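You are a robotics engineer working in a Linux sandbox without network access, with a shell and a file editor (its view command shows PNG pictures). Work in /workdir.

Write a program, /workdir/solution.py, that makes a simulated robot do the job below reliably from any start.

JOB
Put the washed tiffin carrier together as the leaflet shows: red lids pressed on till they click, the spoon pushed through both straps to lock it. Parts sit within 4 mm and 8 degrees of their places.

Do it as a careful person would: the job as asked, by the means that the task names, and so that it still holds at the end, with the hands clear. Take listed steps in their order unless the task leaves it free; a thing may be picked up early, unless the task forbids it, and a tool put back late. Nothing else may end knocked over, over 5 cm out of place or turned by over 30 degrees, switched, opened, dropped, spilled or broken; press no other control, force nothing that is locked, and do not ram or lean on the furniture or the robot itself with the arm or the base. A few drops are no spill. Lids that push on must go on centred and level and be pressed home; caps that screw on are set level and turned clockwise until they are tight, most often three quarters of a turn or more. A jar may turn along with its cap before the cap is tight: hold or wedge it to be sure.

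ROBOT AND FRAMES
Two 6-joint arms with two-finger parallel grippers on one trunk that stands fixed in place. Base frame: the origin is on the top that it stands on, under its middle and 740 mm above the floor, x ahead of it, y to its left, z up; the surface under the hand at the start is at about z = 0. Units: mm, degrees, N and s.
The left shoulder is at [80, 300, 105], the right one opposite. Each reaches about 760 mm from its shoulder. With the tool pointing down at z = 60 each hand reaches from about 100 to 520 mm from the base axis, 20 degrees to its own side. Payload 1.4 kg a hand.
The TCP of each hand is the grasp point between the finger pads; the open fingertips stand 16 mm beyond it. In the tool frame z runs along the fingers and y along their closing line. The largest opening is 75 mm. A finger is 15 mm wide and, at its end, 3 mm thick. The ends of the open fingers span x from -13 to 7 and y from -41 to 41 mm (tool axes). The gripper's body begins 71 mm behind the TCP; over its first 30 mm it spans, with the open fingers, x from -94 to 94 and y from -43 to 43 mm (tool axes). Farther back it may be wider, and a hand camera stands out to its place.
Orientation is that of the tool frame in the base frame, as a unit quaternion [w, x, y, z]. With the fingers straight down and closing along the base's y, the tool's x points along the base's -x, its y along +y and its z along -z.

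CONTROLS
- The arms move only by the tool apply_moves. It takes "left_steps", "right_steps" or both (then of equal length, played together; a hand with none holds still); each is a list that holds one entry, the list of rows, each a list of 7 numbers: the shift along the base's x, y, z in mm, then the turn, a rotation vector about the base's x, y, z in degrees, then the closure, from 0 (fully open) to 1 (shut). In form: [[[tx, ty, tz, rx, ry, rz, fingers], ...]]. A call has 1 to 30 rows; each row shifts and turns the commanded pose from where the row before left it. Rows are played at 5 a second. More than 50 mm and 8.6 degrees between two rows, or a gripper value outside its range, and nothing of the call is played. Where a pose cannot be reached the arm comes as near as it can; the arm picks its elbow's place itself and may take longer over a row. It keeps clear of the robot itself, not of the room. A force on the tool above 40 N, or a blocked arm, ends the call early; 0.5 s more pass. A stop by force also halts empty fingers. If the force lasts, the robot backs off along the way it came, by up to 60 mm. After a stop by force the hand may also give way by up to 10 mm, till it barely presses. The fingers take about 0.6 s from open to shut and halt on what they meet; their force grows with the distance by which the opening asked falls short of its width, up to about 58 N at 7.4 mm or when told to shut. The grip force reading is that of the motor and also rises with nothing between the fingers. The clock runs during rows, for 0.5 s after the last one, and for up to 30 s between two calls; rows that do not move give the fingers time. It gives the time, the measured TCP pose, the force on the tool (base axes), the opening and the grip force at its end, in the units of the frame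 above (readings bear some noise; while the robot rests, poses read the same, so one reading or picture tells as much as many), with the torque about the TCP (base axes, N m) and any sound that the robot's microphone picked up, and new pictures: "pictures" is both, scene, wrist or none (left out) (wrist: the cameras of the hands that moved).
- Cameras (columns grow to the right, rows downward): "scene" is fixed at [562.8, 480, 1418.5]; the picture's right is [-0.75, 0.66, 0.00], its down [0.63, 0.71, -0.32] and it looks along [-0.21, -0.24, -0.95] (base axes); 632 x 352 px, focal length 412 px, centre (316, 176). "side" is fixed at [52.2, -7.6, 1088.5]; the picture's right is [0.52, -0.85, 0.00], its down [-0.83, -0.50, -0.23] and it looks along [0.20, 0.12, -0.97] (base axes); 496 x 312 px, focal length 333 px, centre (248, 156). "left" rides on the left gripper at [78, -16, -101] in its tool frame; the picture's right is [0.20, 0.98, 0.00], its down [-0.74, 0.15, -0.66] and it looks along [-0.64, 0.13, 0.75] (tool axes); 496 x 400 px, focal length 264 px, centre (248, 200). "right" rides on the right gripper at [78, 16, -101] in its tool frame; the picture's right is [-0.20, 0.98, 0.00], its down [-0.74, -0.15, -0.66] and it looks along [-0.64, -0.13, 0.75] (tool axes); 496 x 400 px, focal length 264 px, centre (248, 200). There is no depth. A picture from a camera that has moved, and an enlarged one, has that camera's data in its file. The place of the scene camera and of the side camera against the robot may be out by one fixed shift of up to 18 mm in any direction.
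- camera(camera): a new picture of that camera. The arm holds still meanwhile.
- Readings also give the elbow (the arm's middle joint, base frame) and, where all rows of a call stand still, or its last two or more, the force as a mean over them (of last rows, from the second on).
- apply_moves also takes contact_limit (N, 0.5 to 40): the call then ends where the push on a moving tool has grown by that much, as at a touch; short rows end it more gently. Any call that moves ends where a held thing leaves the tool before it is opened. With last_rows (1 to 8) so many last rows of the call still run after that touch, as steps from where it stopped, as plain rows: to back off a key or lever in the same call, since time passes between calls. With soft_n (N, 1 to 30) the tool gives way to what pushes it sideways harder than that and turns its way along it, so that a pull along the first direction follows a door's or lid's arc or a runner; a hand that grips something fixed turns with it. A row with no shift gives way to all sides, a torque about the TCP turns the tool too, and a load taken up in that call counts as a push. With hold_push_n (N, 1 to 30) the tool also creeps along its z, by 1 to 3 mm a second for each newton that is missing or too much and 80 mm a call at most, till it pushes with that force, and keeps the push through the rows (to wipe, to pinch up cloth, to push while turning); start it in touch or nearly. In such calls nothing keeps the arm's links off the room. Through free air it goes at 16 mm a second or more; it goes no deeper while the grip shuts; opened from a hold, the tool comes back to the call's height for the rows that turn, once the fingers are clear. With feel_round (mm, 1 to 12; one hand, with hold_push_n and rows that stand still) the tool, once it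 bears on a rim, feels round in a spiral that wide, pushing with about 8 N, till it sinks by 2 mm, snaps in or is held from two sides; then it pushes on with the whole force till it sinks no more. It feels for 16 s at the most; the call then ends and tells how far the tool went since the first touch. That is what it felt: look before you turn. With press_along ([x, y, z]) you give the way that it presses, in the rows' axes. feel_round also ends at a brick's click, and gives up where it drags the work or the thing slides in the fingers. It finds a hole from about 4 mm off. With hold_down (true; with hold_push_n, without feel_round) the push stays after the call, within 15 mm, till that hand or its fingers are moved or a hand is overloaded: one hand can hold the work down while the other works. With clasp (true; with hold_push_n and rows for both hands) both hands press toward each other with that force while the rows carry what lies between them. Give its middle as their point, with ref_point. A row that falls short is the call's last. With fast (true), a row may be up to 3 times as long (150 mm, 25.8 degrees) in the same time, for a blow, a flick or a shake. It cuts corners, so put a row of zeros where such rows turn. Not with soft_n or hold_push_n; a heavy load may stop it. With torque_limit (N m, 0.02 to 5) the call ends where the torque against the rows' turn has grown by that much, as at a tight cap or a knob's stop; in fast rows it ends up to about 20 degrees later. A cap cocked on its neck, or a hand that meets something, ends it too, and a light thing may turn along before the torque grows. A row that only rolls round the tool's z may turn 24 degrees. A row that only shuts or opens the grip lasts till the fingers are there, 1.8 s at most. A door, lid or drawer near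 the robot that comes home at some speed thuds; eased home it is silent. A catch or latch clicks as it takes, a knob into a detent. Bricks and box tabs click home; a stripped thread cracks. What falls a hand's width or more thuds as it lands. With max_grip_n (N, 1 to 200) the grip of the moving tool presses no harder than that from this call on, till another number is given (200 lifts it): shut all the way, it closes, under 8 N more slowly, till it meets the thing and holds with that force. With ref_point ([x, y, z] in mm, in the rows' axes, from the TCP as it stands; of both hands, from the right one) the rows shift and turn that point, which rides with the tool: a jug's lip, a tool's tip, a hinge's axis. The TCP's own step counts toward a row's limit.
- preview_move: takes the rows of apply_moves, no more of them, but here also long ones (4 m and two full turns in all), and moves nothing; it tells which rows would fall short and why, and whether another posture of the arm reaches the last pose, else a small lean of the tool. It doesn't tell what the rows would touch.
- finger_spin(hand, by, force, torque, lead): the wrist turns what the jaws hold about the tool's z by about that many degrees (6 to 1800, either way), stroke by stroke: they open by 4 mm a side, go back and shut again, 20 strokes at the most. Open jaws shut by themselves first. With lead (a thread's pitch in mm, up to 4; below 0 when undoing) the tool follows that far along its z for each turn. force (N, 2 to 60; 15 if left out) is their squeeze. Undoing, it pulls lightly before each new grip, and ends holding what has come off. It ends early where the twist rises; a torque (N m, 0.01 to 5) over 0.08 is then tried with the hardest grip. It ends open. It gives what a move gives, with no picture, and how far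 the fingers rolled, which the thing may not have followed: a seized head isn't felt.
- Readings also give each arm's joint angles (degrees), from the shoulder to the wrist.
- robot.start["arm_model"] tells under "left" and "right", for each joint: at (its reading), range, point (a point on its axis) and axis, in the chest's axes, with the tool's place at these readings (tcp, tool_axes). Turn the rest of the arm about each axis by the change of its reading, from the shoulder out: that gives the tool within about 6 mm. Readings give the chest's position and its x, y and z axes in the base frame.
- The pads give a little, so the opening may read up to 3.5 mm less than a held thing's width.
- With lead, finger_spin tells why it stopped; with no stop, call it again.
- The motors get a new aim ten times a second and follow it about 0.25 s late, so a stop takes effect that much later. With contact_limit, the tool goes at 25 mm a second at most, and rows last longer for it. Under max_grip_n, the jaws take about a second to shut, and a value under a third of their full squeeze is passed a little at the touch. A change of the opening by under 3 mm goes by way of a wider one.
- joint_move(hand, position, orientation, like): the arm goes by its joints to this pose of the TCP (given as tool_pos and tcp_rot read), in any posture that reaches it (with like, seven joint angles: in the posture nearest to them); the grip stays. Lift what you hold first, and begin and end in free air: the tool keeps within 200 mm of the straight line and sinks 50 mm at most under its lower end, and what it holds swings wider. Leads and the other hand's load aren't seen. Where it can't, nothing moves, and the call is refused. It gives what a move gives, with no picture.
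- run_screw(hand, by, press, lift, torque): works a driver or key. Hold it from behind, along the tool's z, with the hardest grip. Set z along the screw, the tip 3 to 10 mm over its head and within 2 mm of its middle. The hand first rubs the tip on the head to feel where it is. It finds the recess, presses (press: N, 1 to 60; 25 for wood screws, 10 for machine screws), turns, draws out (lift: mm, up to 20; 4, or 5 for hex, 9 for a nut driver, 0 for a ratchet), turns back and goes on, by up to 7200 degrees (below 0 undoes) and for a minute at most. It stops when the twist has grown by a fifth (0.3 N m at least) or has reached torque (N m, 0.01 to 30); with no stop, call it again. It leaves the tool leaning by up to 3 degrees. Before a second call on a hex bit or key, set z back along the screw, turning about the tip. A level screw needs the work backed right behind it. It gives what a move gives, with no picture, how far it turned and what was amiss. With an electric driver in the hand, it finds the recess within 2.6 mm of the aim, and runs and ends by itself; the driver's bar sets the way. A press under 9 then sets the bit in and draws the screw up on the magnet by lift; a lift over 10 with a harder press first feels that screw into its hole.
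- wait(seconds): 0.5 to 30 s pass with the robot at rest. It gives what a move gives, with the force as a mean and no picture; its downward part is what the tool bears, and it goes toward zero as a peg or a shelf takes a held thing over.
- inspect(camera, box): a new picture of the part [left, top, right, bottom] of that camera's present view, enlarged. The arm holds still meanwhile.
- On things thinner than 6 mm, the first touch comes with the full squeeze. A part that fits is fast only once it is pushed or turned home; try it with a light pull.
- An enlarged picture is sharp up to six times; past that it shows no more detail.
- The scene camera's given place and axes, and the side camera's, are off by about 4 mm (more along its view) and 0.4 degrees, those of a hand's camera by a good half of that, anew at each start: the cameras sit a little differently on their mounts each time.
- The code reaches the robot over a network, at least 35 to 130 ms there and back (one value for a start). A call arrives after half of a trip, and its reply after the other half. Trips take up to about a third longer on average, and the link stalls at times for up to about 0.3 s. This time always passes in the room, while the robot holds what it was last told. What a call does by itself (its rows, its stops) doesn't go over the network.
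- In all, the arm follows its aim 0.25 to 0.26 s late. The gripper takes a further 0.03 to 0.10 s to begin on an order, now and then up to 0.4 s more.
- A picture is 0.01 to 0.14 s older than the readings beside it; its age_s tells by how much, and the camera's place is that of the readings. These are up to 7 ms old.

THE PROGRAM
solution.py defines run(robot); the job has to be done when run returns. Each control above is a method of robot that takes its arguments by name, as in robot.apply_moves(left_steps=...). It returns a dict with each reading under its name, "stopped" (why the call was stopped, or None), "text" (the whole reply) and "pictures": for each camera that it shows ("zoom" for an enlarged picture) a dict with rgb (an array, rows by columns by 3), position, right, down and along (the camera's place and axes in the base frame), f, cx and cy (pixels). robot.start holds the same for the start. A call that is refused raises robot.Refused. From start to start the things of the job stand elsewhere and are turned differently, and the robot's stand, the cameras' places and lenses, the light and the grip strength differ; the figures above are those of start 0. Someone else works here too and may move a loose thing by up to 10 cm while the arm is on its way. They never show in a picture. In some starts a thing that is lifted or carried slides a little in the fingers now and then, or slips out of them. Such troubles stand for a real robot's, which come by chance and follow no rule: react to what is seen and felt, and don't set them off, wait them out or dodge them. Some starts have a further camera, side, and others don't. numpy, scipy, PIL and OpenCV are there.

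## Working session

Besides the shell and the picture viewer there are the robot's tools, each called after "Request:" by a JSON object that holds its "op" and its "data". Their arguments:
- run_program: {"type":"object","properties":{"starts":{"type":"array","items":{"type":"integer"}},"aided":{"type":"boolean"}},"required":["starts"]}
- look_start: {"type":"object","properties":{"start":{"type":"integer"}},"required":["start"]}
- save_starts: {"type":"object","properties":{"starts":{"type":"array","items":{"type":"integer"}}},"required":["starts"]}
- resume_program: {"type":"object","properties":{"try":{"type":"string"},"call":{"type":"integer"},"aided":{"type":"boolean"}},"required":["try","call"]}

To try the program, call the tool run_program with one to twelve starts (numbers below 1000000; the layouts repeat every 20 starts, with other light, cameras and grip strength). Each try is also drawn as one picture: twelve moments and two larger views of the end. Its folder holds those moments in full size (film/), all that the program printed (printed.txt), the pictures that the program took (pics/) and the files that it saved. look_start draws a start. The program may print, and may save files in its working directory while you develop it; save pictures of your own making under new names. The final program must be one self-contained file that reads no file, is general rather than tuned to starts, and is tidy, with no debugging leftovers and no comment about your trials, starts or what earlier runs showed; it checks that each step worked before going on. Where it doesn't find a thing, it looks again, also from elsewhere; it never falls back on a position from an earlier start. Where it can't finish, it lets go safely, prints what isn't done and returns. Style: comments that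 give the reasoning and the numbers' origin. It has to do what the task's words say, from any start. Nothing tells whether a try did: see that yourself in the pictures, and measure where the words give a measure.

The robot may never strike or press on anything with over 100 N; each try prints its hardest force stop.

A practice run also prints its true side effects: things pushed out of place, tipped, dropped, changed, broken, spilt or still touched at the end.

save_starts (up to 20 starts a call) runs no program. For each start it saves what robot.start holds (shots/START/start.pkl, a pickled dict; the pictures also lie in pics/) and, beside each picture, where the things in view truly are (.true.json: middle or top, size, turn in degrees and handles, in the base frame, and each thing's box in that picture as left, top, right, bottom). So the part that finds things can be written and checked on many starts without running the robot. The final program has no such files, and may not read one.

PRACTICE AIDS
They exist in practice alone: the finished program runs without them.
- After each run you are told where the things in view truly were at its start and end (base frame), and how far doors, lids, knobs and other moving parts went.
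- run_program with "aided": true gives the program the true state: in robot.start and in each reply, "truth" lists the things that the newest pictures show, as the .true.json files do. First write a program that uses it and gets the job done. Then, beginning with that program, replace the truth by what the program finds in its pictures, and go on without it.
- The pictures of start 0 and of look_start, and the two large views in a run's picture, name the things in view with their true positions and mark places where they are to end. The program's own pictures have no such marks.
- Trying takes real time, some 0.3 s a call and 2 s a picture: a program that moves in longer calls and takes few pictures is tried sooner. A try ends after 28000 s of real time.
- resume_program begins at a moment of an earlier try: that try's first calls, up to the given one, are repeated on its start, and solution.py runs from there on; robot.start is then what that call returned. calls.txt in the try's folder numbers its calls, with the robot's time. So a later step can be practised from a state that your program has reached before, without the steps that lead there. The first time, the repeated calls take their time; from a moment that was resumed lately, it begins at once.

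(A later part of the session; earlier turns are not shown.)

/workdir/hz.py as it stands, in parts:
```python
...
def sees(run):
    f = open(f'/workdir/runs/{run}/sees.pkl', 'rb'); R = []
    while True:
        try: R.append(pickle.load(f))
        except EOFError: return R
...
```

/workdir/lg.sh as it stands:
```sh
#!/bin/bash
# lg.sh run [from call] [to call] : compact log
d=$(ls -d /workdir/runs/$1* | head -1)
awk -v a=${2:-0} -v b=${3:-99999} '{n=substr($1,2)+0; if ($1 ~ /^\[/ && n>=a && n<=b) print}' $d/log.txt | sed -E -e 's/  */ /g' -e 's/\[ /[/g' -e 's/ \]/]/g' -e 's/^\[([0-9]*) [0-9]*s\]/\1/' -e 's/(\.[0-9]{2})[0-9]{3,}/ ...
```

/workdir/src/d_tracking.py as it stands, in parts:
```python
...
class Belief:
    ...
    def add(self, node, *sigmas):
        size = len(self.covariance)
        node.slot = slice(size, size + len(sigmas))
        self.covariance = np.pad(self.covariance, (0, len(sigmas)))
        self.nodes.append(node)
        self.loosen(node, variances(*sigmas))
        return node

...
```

View /workdir/tmp/a.png

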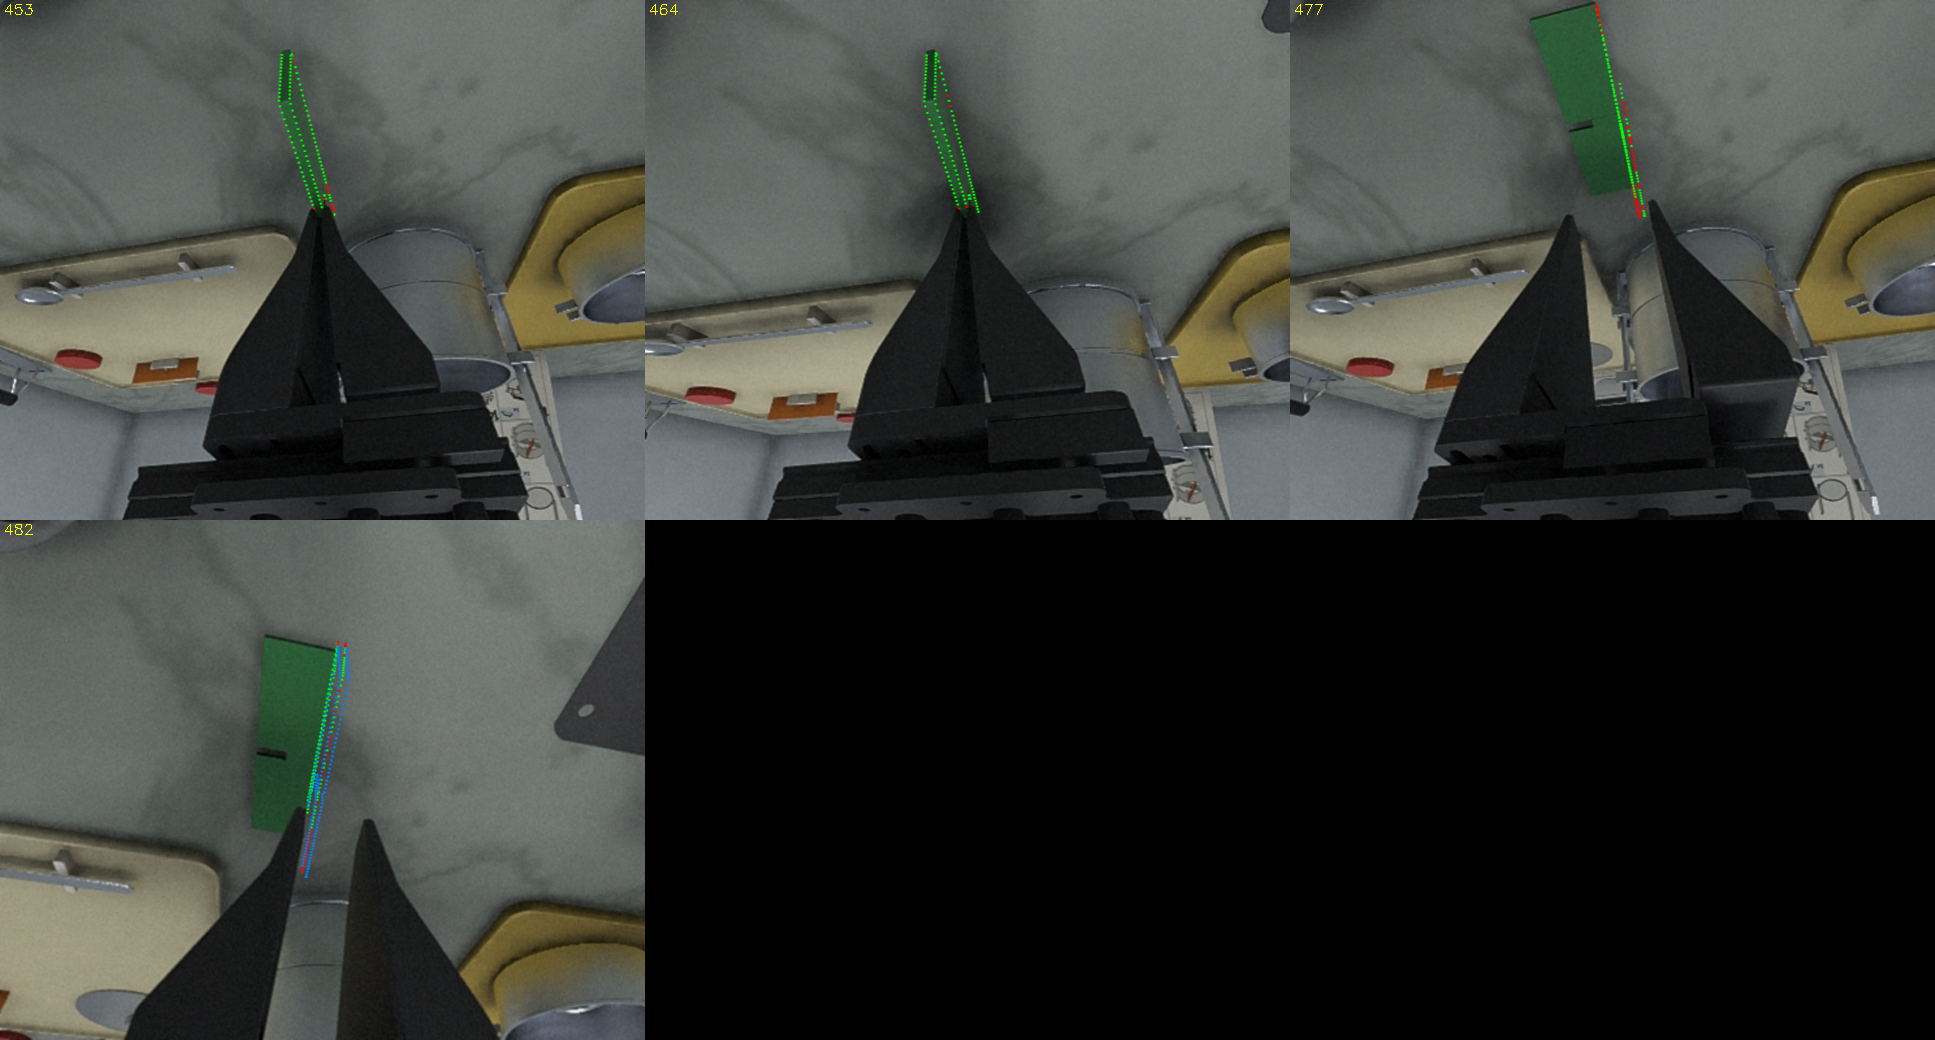

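```bash
cd /workdir && W=130 ./lg.sh 027_start41 385 420; W=130 ./lg.sh 027_start41 755 772;  W=130 ./lg.sh 027_start56 990 1010;  W=130 ./lg.sh 027_start56 1030 1046; python3 - <<'EOF'
from hz import *
for run, a, b in (('027_start41', 392, 406), ('027_start41', 760, 770), ('027_start56', 997, 1009), ('027_start56', 1033, 1045)):
    seen = set()
    for r in sees(run):
        if a <= r['n'] <= b and r['n'] not in seen: seen.add(r['n']); print(run, r['n'], r['cam'], r['joints'][r['cam']].round(1))
EOF
```

```text
385 glide r z=64.0 miss [4.4 -0.5 5.9] 0.9 F [3. 2. 0.] 
386 glide r z=64.0 miss [0.5 -1.9 0.6] 1.0 F [-5. -5. -4.] 
387 glide r z=64.0 miss [1.5 0.2 1.4] 0.6 F [-6. -5. -2.] 
388 glide r z=46.0 miss [3.4 2.8 6.6] 1.0 F [4. 3. 2.] 
389 glide r z=28.0 miss [4.9 2.9 6.7] 1.2 F [6. 5. 2.] 
390 glide r z=10.0 miss [4.6 2.7 4.6] 1.3 F [1. 1. 1.] 
392 see 392 long divider: OK 0.97/0/110 [0.2 -0. -0.2 0. -0. 0.] sd [0.8 0.2 1.]
393 glide r z=10.0 miss [3.9 2.4 4.6] 1.0 F [2. 2. 0.] 
394 glide r z=10.0 miss [3.9 2.4 4.7] 1.0 F [2. 2. 0.] 
395 glide r z=10.0 miss [3.8 2.4 4.5] 1.0 F [-2. -1. -1.] 
396 glide r z=10.0 miss [3.2 3.1 4.2] 1.1 F [-1. -2. -1.] 
397 glide r z=10.0 miss [3.2 3. 4.2] 1.1 F [-2. -2. -2.] 
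398 glide r z=10.0 miss [3.2 2.9 4.1] 1.1 F [-2. -2. -2.] 
399 glide r z=20.4 miss [3.1 1.6 6.8] 0.6 F [2. 1. -1.] 
400 glide r z=34.9 miss [1.3 1.7 5.9] 0.5 F [-4. -3. -2.] 
401 glide r z=49.5 miss [1.9 1.7 4.2] 0.4 F [-8. -5. -2.] 
402 glide r z=64.0 miss [2.5 2.1 5.7] 0.4 F [-7. -6. -3.] 
402 TROUBLE the right hand doesn't get to where it is sent
403 glide r z=116.1 miss [1.9 1.6 7.9] 0.7 F [-8. -5. -3.] 
404 glide r z=136.1 miss [1.7 1.2 8.2] 0.7 F [-6. -6. -4.] 
404 PLACE right long divider
406 see 406 long divider: OK 0.98/0/111 [0. -0. -0.1 -0. -0. -0.] sd [0.7 0.2 0.9]
406 TROUBLE the long divider sits badly in the hand
407 glide r z=132.8 miss [4.9 4.2 11.8] 1.7 F [7. 6. 4.] 
407 PLACE right long divider
409 see 409 long divider: OK 0.97/0/110 [0. -0. -0.1 0. -0. -0.] sd [0.6 0.1 0.9]
409 way 0 0 12.0
412 see 412 long divider: OK 0.97/0/111 [0. -0. -0.1 0. -0. -0.] sd [0.6 0.1 0.8]
413 glide r z=64.0 miss [5.1 2.6 5.3] 0.6 F [6. 5. 1.] 
414 glide r z=64.0 miss [0.5 -1.5 0.] 1.1 F [-7. -5. -2.] 
415 glide r z=64.0 miss [2.3 1.5 2.6] 0.7 F [-8. -6. -4.] 
416 glide r z=64.0 miss [4.5 1.3 6.5] 0.8 F [-6. -6. -3.] 
417 glide r z=64.0 miss [3.4 2.8 6.8] 1.0 F [-4. -4. -2.] 
418 glide r z=64.0 miss [4. 2.1 6.9] 1.0 F [-4. -4. -2.] 
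419 glide r z=46.0 miss [5.1 3.9 10.5] 1.7 F [6. 5. 1.] 
420 glide r z=28.0 miss [4.7 1.9 7.2] 1.4 F [1. 2. 1.] 
755 glide l z=193.9 miss [1.6 -3.4 3.3] 1.3 F [-0. 1. -3.] 
756 glide l z=193.9 miss [0.4 -1.9 1.7] 0.9 F [3. -1. -0.] 
757 glide l z=193.9 miss [-1.5 -0.3 -1.1] 0.7 F [-2. 2. -5.] 
758 glide l z=173.5 miss [0.2 -1.8 -0.7] 0.6 F [1. -1. 5.] 
759 glide l z=153.1 miss [-7. 0.4 -4.8] 1.7 F [-0. -3. 8.] 
761 see 761 two-well tin: OK 0.19/0/213 0.94/11/198 [8.8 3.5 9.4 4.2 -11.2 -3.4] sd [0.2 0.4 0.2]
761 see 761 deep tin: OK 0.78/2/133 [0.9 0.8 -0.1 0.1 -0.2 0.] sd [0.9 1. 0.7]
761 see 761 flat lid: OK 0.74/2/103 [-0.3 0.2 0.3 -0.2 0.2 -0.] sd [0.6 0.2 0.5]
761 see 761 frame: OK 0.69/0/119 [-0. -0.2 -0.1 0. 0. -0.1] sd [0.3 0.5 0.4]
761 slid [-1.56 -0.11 4.87 2.23 -10.56 -6.]
762 glide l z=153.1 miss [-14. -3.9 -11.8] 4.4 F [-2. -1. 10.] 
763 glide l z=153.1 miss [-12.7 -0.2 -9.2] 3.5 F [-3. 1. 6.] 
764 glide l z=153.1 miss [-12.2 -1.3 -8.8] 3.2 F [-3. 0. 7.] 
765 glide l z=153.1 miss [-11.1 -1.1 -7.] 3.0 F [0. -1. 10.] 
766 glide l z=153.1 miss [-10.1 0.5 -7.2] 3.1 F [2. -0. 9.] 
767 glide l z=153.1 miss [-9.9 0.7 -7.] 3.0 F [1. 2. 7.] 
768 glide l z=177.1 miss [15. 1.4 13.2] 4.3 F [-3. 2. -5.] 
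769 glide l z=193.9 miss [9.6 0.7 9.] 2.9 F [-0. 1. -4.] 
769 TROUBLE the left hand doesn't get to where it is sent
770 glide l z=252.6 miss [2.9 1. 2.3] 1.3 F [-1. 2. -5.] 
771 glide l z=272.6 miss [3. -0. 2.] 1.0 F [-2. 1. -6.] 
771 PLACE left two-well tin
992 see 992 handle: OK 0.76/1/240 0.76/0/242 [-0.2 0. -0. 0. 0.1 -0.1] sd [0.7 0.2 0.4]
992 see 992 knobbed lid: OK 0.96/3/46 [1.2 0.8 0. 0.1 -0.1 0.] sd [1. 0.9 0.7]
993 glide r z=198.0 miss [1.1 -5. -4.] 1.0 F [4. 4. 4.] 
994 glide r z=198.0 miss [0.1 -2.7 -1.7] 0.6 F [4. 3. 3.] 
995 glide r z=198.0 miss [-0.3 -3.2 -2.1] 0.7 F [-1. -1. -3.] 
996 glide r z=198.0 miss [-0.3 -2.5 -2.8] 0.6 F [3. 3. 3.] 
997 glide r z=198.0 miss [-0.3 -2.6 -4.1] 1.1 F [4. 2. 4.] 
998 glide r z=198.0 miss [-0.3 -1.1 -1.6] 0.6 F [4. 4. 3.] 
999 glide r z=187.0 miss [-0.3 -2.8 -4.8] 1.1 F [5. 3. 4.] 
1001 see 1001 handle: OK 0.71/1/240 0.74/0/240 [-0.1 0.1 -0. 0.1 0.1 -0.] sd [0.6 0.1 0.3]
1001 see 1001 knobbed lid: OK 1.00/6/72 [-0.4 -0.5 0.2 0.5 -0.1 0.] sd [0.9 0.8 0.7]
1002 glide r z=187.0 miss [-1.2 -2. -3.] 0.7 F [-1. 0. -3.] 
1003 glide r z=187.0 miss [-1.8 -2.5 -4.7] 0.9 F [-2. -1. -4.] 
1004 glide r z=187.0 miss [-2.2 -2. -4.9] 0.8 F [-0. 1. -2.] 
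1005 glide r z=187.0 miss [-2.3 -2. -4.9] 0.8 F [-0. 1. -3.] 
1006 glide r z=187.0 miss [-2.1 -2.2 -5.] 0.9 F [-0. 1. -2.] 
1007 glide r z=187.0 miss [-2.6 -2.5 -6.4] 1.1 F [-3. -1. -4.] 
1008 glide r z=198.0 miss [-3.9 -3.9 -6.4] 1.6 F [-4. -3. -5.] 
1008 TROUBLE the right hand doesn't get to where it is sent
1009 glide r z=278.6 miss [-2.2 -1.1 -7.9] 1.5 F [-3. -2. -6.] 
1010 glide r z=298.6 miss [-2.4 -2.8 -8.8] 2.1 F [-3. -3. -6.] 
1010 PLACE right handle
1030 glide r z=187.0 miss [-0.9 -2.5 -3.6] 0.9 F [-4. -3. -5.] 
1031 glide r z=185.1 miss [-0.4 -1.7 -4.1] 0.6 F [1. 1. 3.] 
1032 glide r z=183.3 miss [-1.3 -1.2 -3.6] 0.4 F [1. 1. 2.] 
1033 glide r z=181.4 miss [-2.9 -2.3 -3.6] 0.6 F [0. 1. -1.] 
1034 glide r z=179.5 miss [-3.3 -2.4 -5.7] 1.3 F [4. 3. 5.] 
1035 glide r z=169.0 miss [-4.2 -5.3 -12.8] 3.0 F [-0. -1. 14.] 
1037 see 1037 handle: OK 0.50/17/243 0.77/1/250 [-2.8 1.5 0.2 1.9 3.2 -0.1] sd [0.4 0.1 0.2]
1037 see 1037 knobbed lid: OK 0.97/6/83 [0.3 -1. -1.6 -0.1 -0. 0.] sd [0.9 0.9 0.8]
1037 slid [0.46 0.21 0.12 1.39 -3.15 -1.29]
1038 glide r z=169.0 miss [-4.6 -7.4 -13.2] 3.1 F [-2. -4. 16.] 
1039 glide r z=169.0 miss [-4.9 -8.6 -12.7] 3.1 F [-2. -5. 18.] 
1040 glide r z=169.0 miss [-5.6 -9.7 -12.8] 3.1 F [-3. -5. 13.] 
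1041 glide r z=169.0 miss [-5.7 -10. -12.7] 3.2 F [0. -3. 17.] 
1042 glide r z=169.0 miss [-6.6 -9.1 -12.8] 3.2 F [-2. -1. 15.] 
1043 glide r z=169.0 miss [-5.8 -10.4 -12.3] 3.5 F [-1. -2. 17.] 
1044 glide r z=198.0 miss [0.3 1.5 1.1] 0.7 F [-3. -3. -5.] 
1044 TROUBLE the right hand doesn't get to where it is sent
1045 glide r z=270.9 miss [0.2 0.3 -1.3] 0.5 F [-4. -3. -5.] 
1046 glide r z=290.9 miss [-0.5 -0.6 -3.] 0.3 F [-4. -3. -6.] 
1046 PLACE right handle
027_start41 392 right [ 38.1  40.8  66.3  61.1 100.3  37.2]
027_start41 406 right [ 38.1  44.2  40.8  83.5 100.6  36.6]
027_start41 761 left [ 35.6 -13.7 103.   52.2  86.3  -4. ]
027_start56 1001 right [ 44.7   7.4  71.   69.3  61.6 -36.5]
027_start56 1037 right [ 44.3   4.6  77.7  63.2  61.1 -35.8]
```

```bash
cd /workdir && wc -l src/*.py
```

```text
   161 src/a_geometry.py
   217 src/b_shapes0.py
   216 src/b_shapes1.py
   231 src/c_vision.py
   109 src/d_kinds.py
    72 src/d_overview.py
   191 src/d_planning0.py
   171 src/d_tracking.py
    84 src/e_arm.py
   294 src/f_cell.py
   220 src/g_finding.py
   575 src/h_handling.py
   149 src/i_job.py
    10 src/j_run.py
    93 src/z_debug.py
  2793 total
```

```bash
cd /workdir && cat src/e_arm.py src/f_cell.py
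```

```text
# ======================================================================================
# The arms
# ======================================================================================

WIDE_OPEN = 75.0
# Upright over its foot, an arm hides little from the cameras and is out of the other's way.
REST = np.array([0.0, -15, 50, 25, 90, 0])
FOLDED = np.array([0.0, -32, 100, 62, 90, 0])  # the same for an arm that holds a part, which stays low
WOBBLE = np.array([0.6, 0.6, 0.6, 0.2, 0.2, 0.2])  # what fixed joint offsets leave unexplained (mm, degrees)
STICKING = np.array([0.1, 0.2, 0.2, 0.5, 0.5, 0.5])  # degrees by which friction holds each joint back
MOST_LAG = np.array([0.6, 0.8, 0.9, 1.4, 0.8, 0.8])  # degrees; an empty arm comes to rest this near its aim
MOST_SAG = 2.0  # degrees; more than a joint gives under the weight of arm and part


class Trouble(Exception):
    """A step didn't go as planned."""


class Lost(Trouble):
    """A part isn't where it was believed to be."""

    def __init__(self, part):
        super().__init__(f"the {part.kind.name} isn't where it was")
        self.part = part


class Missing(Exception):
    """A part can't be found at all."""


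class Arm:
    """One arm: what it reads, what it was last told (`aim`), and what the filter makes of it."""

    def __init__(self, name, belief, reply):
        self.name, self.side, self.belief = name, SIDE[name], belief
        # The readings are off most at the wrist: the tool is said to lie 2 to 6 degrees from them.
        self.links = belief.add(Links(self.side, self.joints_in(reply)), 0.6, 0.6, 0.6, 3.5, 1.6, 2.5, 3, 3, 3, 0.7, 0.7)
        self.tool = belief.add(Node(self.links, np.eye(4)), *WOBBLE)
        self.camera = belief.add(Node(self.tool, camera_mount(self.side)), 1.3, 1.3, 2.8, 0.2, 0.2, 0.2)
        self.aim, self.sag, self.opening, self.held = self.joints, np.zeros(6), WIDE_OPEN, None
        self.shunned = []
        self.note(reply)

    @property
    def joints(self):
        return self.links.joints

    def joints_in(self, reply):
        """The tool's pose is read more finely than the joint angles, so these are worked out from it."""
        w, x, y, z = reply[f"{self.name}_tcp_rot"]
        joints = joints_for(self.side, pose(reply[f"{self.name}_tool_pos"], Rotation.from_quat([x, y, z, w]).as_matrix()))
        listed = np.delete(reply[f"{self.name}_joint angles"], 2)
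        return joints if np.abs(joints - listed).max() < 1.5 else listed

    def note(self, reply):
        joints = self.joints_in(reply)
        moved = norm((joints - self.joints) * MM_PER_DEGREE)
        self.links.set_joints(joints)
        if moved > 1.5:
            # The offsets are learnt with the fingers pointing down, and hold less well far from that.
            tilt = 180 - lean_of(self.links.pose)
            self.belief.fade(self.tool, np.exp(-(moved + 20) / 300), WOBBLE * np.interp(tilt, (35, 60), (1, 3.5)))
        self.width = reply[f"{self.name}_grip_width"]
        self.force = np.array(reply[f"{self.name}_contact_force"])

    def joints_to(self, tool):
        """The readings at which the tool truly has this pose."""
        return joints_for(self.side, inverse(self.links.mount) @ tool @ inverse(self.tool.local)) - self.links.offsets

    def miss(self, tool, point):
        """How far a point of the tool is from where this pose has it, and the turn that is missing."""
        here = self.tool.pose
        return carry(tool, point) - carry(here, point), rotation_vector(tool[:3, :3] @ here[:3, :3].T)

    def fingers(self):
        return [Placed(FINGERS[s], self.tool.pose @ pose((0, s * self.width / 2, 0))) for s in BOTH]

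    def rods(self):
        rods = link_rods(self.side, self.joints + self.links.offsets)
        return [Rod(*carry(self.links.mount, [a, b]), radius) for a, b, radius in rods]

    def solids(self):
        return self.rods() + self.fingers() + [Placed(PALMS[self.side], self.tool.pose)]

# ======================================================================================
# Moving and looking
# ======================================================================================

CLUTTER = 64.0  # a hand on its way stays above this level, in case a thing has been moved unseen
FIT_FLOOR = variances(0.15, 0.15, 0.15, 0.06, 0.06, 0.06)  # the shapes are no truer than this
SEEN = 0.62  # a part counts as seen if this share of its outline lies on edges
IN_VIEW = 0.3  # a picture that shows less of a part's outline can't tell that it has moved
PUSHED = variances(8, 8, 0, 0, 0, 8)  # how far a part may have been pushed along the table unseen


class Cell:
    """The robot and what it believes of the things around it."""

    def __init__(self, robot):
        self.robot, self.belief = robot, Belief()
        self.arms = [Arm(name, self.belief, robot.start) for name in SIDE]
        self.parts, self.trays, self.room, self.stand = [], [], None, stand_solids()
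        self.lenses = {name: Picture(data) for name, data in robot.start["pictures"].items()}
        self.heard, self.hazards = "", []
        for arm in self.arms:
            self.see_fingers(arm, self.lenses[arm.name])

    def other(self, arm):
        return self.arms[arm is self.arms[0]]

    def note(self, reply):
        for arm in self.arms:
            arm.note(reply)
        self.heard += f" {reply.get('heard') or ''}"

    # ---- what is in the way

    def solids(self, without=()):
        """The room and the parts, save those that ride on the given nodes."""
        room = [Placed(solid, thing.pose) for thing in [self.room, *self.trays] if thing for solid in thing.shape.solids]
        parts = [part.solid for part in self.parts if not any(part.rides_on(node) for node in without)]
        return self.stand + KEEP_OUT + room + parts + self.hazards

    def reach(self, arm, opening, without=(), load=None, extra=(), alone=False):
        """`alone` plans as if the other arm were at rest."""
        solids = self.solids([arm.tool, *without]) + list(extra) + ([] if alone else self.other(arm).solids())
        return Reach(arm.side, arm.links.offsets, arm.links.mount, solids, opening, load, arm.shunned)

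    def reach_on_the_way(self, arm, alone=False):
        load = None
        if arm.held:
            load = np.column_stack([carry(arm.held.local, arm.held.kind.balls[:, :3]), arm.held.kind.balls[:, 3]])
        return self.reach(arm, max(arm.width, arm.opening), load=load, alone=alone)

    # ---- moving

    def play(self, arm, postures, **options):
        """Command these postures one after the other, a row each. Returns what went amiss, if anything did."""
        closure = float(np.clip(1 - arm.opening / WIDE_OPEN, 0, 1))
        # What a row asks beyond a joint's limit is dropped without a word, and the rows after it would be off.
        postures = np.clip(postures, JOINT_LOW + (0.3, 0.3, -4, 0.3, 0.3, 0.3), JOINT_HIGH - 0.3)
        tools = tool_pose(arm.side, np.array([arm.aim, *postures]))
        turns = rotation_vector(tools[1:, :3, :3] @ np.swapaxes(tools[:-1, :3, :3], 1, 2))
        rows = [[*step, closure] for step in np.hstack([np.diff(tools[:, :3, 3], axis=0), turns]).round(4).tolist()]
        for first in range(0, len(rows), 30):
            try:
                reply = self.robot.apply_moves(**{f"{arm.name}_steps": [rows[first:first + 30]]}, **options)
            except self.robot.Refused as refusal:
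                raise Trouble(f"the robot refused a move: {refusal}")
            self.note(reply)
            stopped = reply["stopped"] or next((key for key in reply if "out of reach" in key), None)
            amiss = stopped or next((key for key in reply if "leant on" in key), None)
            # After a stop the rows count from where the arm is.
            arm.aim = arm.joints if stopped else postures[:first + 30][-1]
            if stopped and arm.held:
                self.pause()  # if the part has slipped out, the fingers need a moment to show it
            if arm.held and not arm.held.kind.fills(arm.width):
                part, arm.held = arm.held, None
                self.belief.hand_over(part, None)
                raise Lost(part)
            if amiss:
                arm.shunned.append(arm.joints)
                return amiss

    def pause(self):
        self.note(self.robot.wait(seconds=0.5))

    def set_opening(self, arm, opening):
        arm.opening = min(opening, WIDE_OPEN)
        self.play(arm, [arm.aim, arm.aim])

    def travel(self, arm, goal):
        """Go to a posture by a free way."""
        if norm((goal - arm.joints) * MM_PER_DEGREE) < 15:
            return
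        reach = self.reach_on_the_way(arm)
        reach.obstacles = Obstacles(reach.obstacles.solids + [Hull(corners((-2e3, 2e3), (-2e3, 2e3), (-9, CLUTTER - ROOMY)))])
        way = reach.route(arm.joints, goal)
        if way is None:
            raise Trouble(f"no free way for the {arm.name} arm")
        postures, arm.sag = [], np.zeros(6)  # what the joints give is another in each posture
        for a, b in zip(way, way[1:]):
            # Rows stay well under 50 mm and 8.6 degrees, and are shorter where there is little room.
            # They are halved at either end, and a row of rest follows, lest the trailing arm cut the corner.
            joints = np.linspace(a, b, 11)
            pace = np.clip(reach.clearance(joints[1:-1]).mean() / ROOMY, 0.3, 0.8 if arm.held else 1.0)
            tools = tool_pose(arm.side, joints)
            steps = inverse(tools[:-1]) @ tools[1:]
            count = int(10 * max(norm(steps[:, :3, 3]).max() / 44, norm(rotation_vector(steps)).max() / 7.8) / pace) + 1
            shares = np.append(np.arange(count) + 0.5, [count, count]) / count
            postures += list(a + shares[:, None] * (b - a))
        ended = self.play(arm, postures)
        if ended:
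            raise Trouble(f"the {arm.name} arm was stopped on its way: {ended}")
        if not arm.held:
            # The rows are steps, so errors in the reckoning of the aim would add up unless they are cut off here.
            arm.aim = arm.joints + np.clip(arm.aim - arm.joints, -MOST_LAG, MOST_LAG)

    def rest(self, arm):
        posture = FOLDED if arm.held else REST
        if norm((arm.joints - posture) * MM_PER_DEGREE) > 60:
            self.travel(arm, posture)

    def glide(self, arm, tool, point=(0, 0, 0), slack=0.3, **options):
        """Make a short move toward a true pose of the tool, so that above all `point` gets to its place.

        The wrist's joints stick most, and each of their jerks throws the tool a millimetre off. So
        they stay as they are while they are right within `slack` degrees, and the three big joints
        make up for that. Each joint is aimed ahead by its friction; what is then left is taken for sag.
        """
        exact = arm.joints_to(tool)
        if joint_room(exact) < -4:
            raise Trouble(f"the {arm.name} arm can't reach that far")
        start = arm.joints
        moving = np.abs(exact - start) > [0, 0, 0, slack, slack, slack]
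        goal = np.where(moving, exact, start)
        places = carry(tool_pose(arm.side, np.vstack([exact, goal + np.eye(4, 6, -1)])), [point])[:, 0]
        goal[:3] += np.linalg.solve((places[2:] - places[1]).T, places[0] - places[1])
        ahead = np.clip((goal - start) * [0.25, 0.25, 0.25, 9, 9, 9], -STICKING, STICKING)
        step = step_between(*tool_pose(arm.side, np.array([start, goal])))
        count = int(max(norm(step[:3]) / 8, norm(step[3:]) / 4)) + 1
        ended = self.play(arm, list(np.linspace(start, goal, count + 1)[1:] + ahead + arm.sag), **options)
        if not ended and norm(arm.force) < 16:
            arm.sag = np.clip(arm.sag + 0.4 * moving * (goal - arm.joints), -MOST_SAG, MOST_SAG)
        return ended

    def settle(self, arm, tool, tolerance, point=(0, 0, 0), slack=0.5, tries=6):
        """Glide till a point of the tool is within the tolerance of its place; its height counts half."""
        misses = []
        while True:
            shift, turn = arm.miss(tool, point)
            misses.append(norm(shift * (1, 1, 0.5)))
            if len(misses) > tries or (misses[-1] < tolerance and norm(turn) < 1.6 * slack):
                break
            ended = self.glide(arm, tool, point, slack)
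            if ended:
                raise Trouble(f"the {arm.name} hand was stopped: {ended}")
        if min(misses) > tolerance + 2:
            raise Trouble(f"the {arm.name} hand doesn't get to where it is sent")

    # ---- looking

    def snap(self, name, box=None):
        if box is None:
            return Picture(self.robot.camera(camera=name)["pictures"][name])
        return Picture(self.robot.inspect(camera=name, box=[int(side) for side in box])["pictures"]["zoom"])

    def photograph(self, arm, *parts, settled=False, focus=None):
        """A picture of these parts, or of what is near a focus, enlarged to about two pixels a millimetre."""
        if not settled:
            self.pause()
        lens, size = self.lenses[arm.name], np.array(self.lenses[arm.name].rgb.shape[1::-1])
        points = np.vstack([carry(part.pose, part.shape.points[::5]) for part in parts])
        if focus is not None:
            points = np.vstack([focus, points[norm(points - focus) < 125]])
        points = carry(inverse(arm.camera.pose), points)
        distance = max(points[:, 2].min(), 50)
        doubt = max(np.sqrt(np.trace(self.belief.doubt(part, arm.camera)[:3, :3])) for part in parts)
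        low, high = np.clip(bounds_of(lens.pixels(points), (12 + 2 * doubt) * lens.f / distance), 0, size)
        share = max(((high - low) / size).max(), lens.f / distance / 2.2)
        if share > 0.75:
            return self.snap(arm.name)
        corner = np.clip((low + high - share * size) / 2, 0, size * (1 - share))
        return self.snap(arm.name, [*corner, *(corner + share * size)])

    def blockers(self, camera, part):
        """The solids that may stand between a camera and a part, in the camera's axes."""
        solids = self.stand + [other.solid for other in self.parts if other is not part]
        if self.room and part is not self.room:
            solids.append(Placed(self.room.shape.solids[0], self.room.pose))  # the leaflet
        for arm in self.arms:
            solids += arm.fingers() + [Placed(RAIL, arm.tool.pose)] if camera.rides_on(arm.camera) else arm.solids()
        low, high = np.array([solid.bounds for solid in solids]).transpose(1, 0, 2)
        ends = carry(part.pose, bounds_of(part.shape.points))
        near = segment_gap((low + high) / 2, camera.place, ends.mean(axis=0)) < (norm(high - low) + norm(ends[1] - ends[0])) / 2
        back = inverse(camera.pose)
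        return [(solid, back) for solid, chosen in zip(solids, near) if chosen]

    def see_fingers(self, arm, picture):
        """The fingers' outline tells how the camera sits on its mount."""
        guess, doubt = self.belief.relative(arm.tool, arm.camera)[0], self.belief.doubt(arm.tool, arm.camera) + FIT_FLOOR
        fit = fit_pose(picture, finger_edges(arm.width, arm.side), guess, doubt)
        if fit and fit.support > 0.45:
            self.belief.learn(arm.tool, arm.camera, fit.in_camera, fit.information, doubt)

    def see(self, picture, camera, part, play=None, loose=None, enough=SEEN):
        """Fit a part in a picture and learn from it. Returns the fit, or None if the part isn't there.

        If it doesn't fit well where it should be, it (or `loose`, on which it rides) may have
        shifted by `play`, a covariance in that one's axes.
        """
        def holds(fit, support):
            return bool(fit) and fit.support >= support and fit.surprise < 30

        (guess, sway), blockers = self.belief.relative(part, camera), self.blockers(camera, part)
        doubt = self.belief.doubt(part, camera) + FIT_FLOOR
        fit = fit_pose(picture, part.shape, guess, doubt, blockers)
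        if play is not None and not (holds(fit, 0.85) and fit.surprise < 10) and self.in_view(picture, camera, part) > IN_VIEW:
            sway = sway[:, (loose or part).slot]
            more = doubt + sway @ play @ sway.T
            wider = fit_pose(picture, part.shape, guess, more, blockers)
            # With this much freedom an outline always finds more to lie on, so it has to fit clearly better.
            to_beat = fit.score + (0.15 if holds(fit, enough) else 0.09) if fit else 0.0
            if holds(wider, max(enough + 0.03, SEEN)) and wider.count >= 45 and wider.score > to_beat:
                self.belief.loosen(loose or part, play)
                fit, doubt = wider, more
        if not holds(fit, enough):
            return None
        self.belief.learn(part, camera, fit.in_camera, fit.information, doubt)
        part.confirmed = True
        return fit

    def viewpoints(self, arm, spot, distances=(210, 290, 400), slopes=(20, 35, 50, 65, 80), askance=False):
        """Free postures from which the hand's camera has a spot in view, just beyond the fingertips or beside what they hold."""
        tools = []
        for heading, slope, aside in itertools.product(range(0, 360, 20), slopes, (0, -24, 24) if arm.held or askance else [0]):
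            # The camera looks 41 degrees ahead of the fingers; they leave its view free up to 8 degrees short of that.
            turn = hand_turn(heading + aside, 69 - slope)
            sight = rotation((0, 0, heading)) @ rotation((0, slope, 0)) @ [1, 0, 0]
            tools += [shifted(turn, spot - distance * sight - (turn @ arm.camera.local)[:3, 3]) for distance in distances]
        reach = self.reach_on_the_way(arm)
        tools = np.array(tools)
        tools = tools[(tools[:, 2, 3] > CLUTTER + 25) & (reach.room(reach.joints(tools)) > 6)]
        joints = reach.joints(tools)
        return joints[reach.clearance(joints) > 26]

    def in_view(self, picture, camera, part):
        """The share of a part's outline that a picture should show."""
        in_camera = self.belief.relative(part, camera)[0]
        shown = Outline(picture, part.shape, in_camera, self.blockers(camera, part)).count
        return shown / max(len(part.shape.edges_seen_from(inverse(in_camera)[:3, 3])[0]), 1)

    def sights(self, arm, part, views):
        """For each posture: the share of a part that the hand's camera would see, and the camera's place in the part's axes."""
        shares, eyes, present = [], [], arm.joints
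        for joints in views:
            arm.links.set_joints(joints)
            shares.append(self.in_view(self.lenses[arm.name], arm.camera, part))
            eyes.append(carry(inverse(part.pose), arm.camera.place))
        arm.links.set_joints(present)
        return np.array(shares), np.reshape(eyes, (-1, 3))

    def views_of(self, arm, part, near):
        """Postures from which a part shows well and from close by, the best first; `near` is where the arm goes next."""
        tool, reach = tool_pose(arm.side, near), self.reach_on_the_way(arm)
        back = unit(tool[:3, 0] * (1, 1, 0))
        views = joints_for(arm.side, np.array([shifted(tool, far * back + up * UP)
                                               for far in (50, 100, 160) for up in (-30, 0, 40)]))
        views = views[reach.room(views) > 2]
        views = np.vstack([views[reach.clearance(views) > 20], self.viewpoints(arm, carry(part.pose, (0, 0, part.kind.height / 2)))])
        views = views[np.argsort(norm((views - near) * MM_PER_DEGREE))[:60]]
        shares, eyes = self.sights(arm, part, views)
        worths = np.minimum(shares, 0.75) - norm((views - near) * MM_PER_DEGREE) / 3000 - norm(eyes) / 2000
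        return views[[k for k in np.argsort(-worths) if shares[k] > 0.2]]

    def calibrate(self, arm, frame):
        """Look at the frame and what stands round it from very different postures."""
        views = self.viewpoints(arm, carry(frame.pose, (0, 0, 60)), (270, 350, 430))
        taken = [views[np.argmin(norm((views - np.median(views, axis=0)) * MM_PER_DEGREE))]]
        # Should the frame have been moved since the survey, that mustn't be taken for an error of the cameras.
        self.belief.loosen(frame, variances(20, 20, 0, 0, 0, 10))
        sightings = 0
        for attempt in range(7):
            self.travel(arm, taken[-1])
            self.pause()
            picture = self.snap(arm.name)
            if self.see(picture, arm.camera, frame, PUSHED):
                sightings += 1
                for part in self.parts if sightings > 1 else ():
                    near = part.kind.radius and norm(part.place - arm.camera.place) < 450
                    if part is not frame and near and self.in_view(picture, arm.camera, part) > 0.7:
                        self.see(picture, arm.camera, part, PUSHED, enough=0.7)
            if sightings == 4 or attempt - sightings >= 2:
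                break
            taken.append(views[np.argmax(norm(views[:, None] - taken).min(axis=1))])
        if sightings < 2:
            raise Lost(frame)
```

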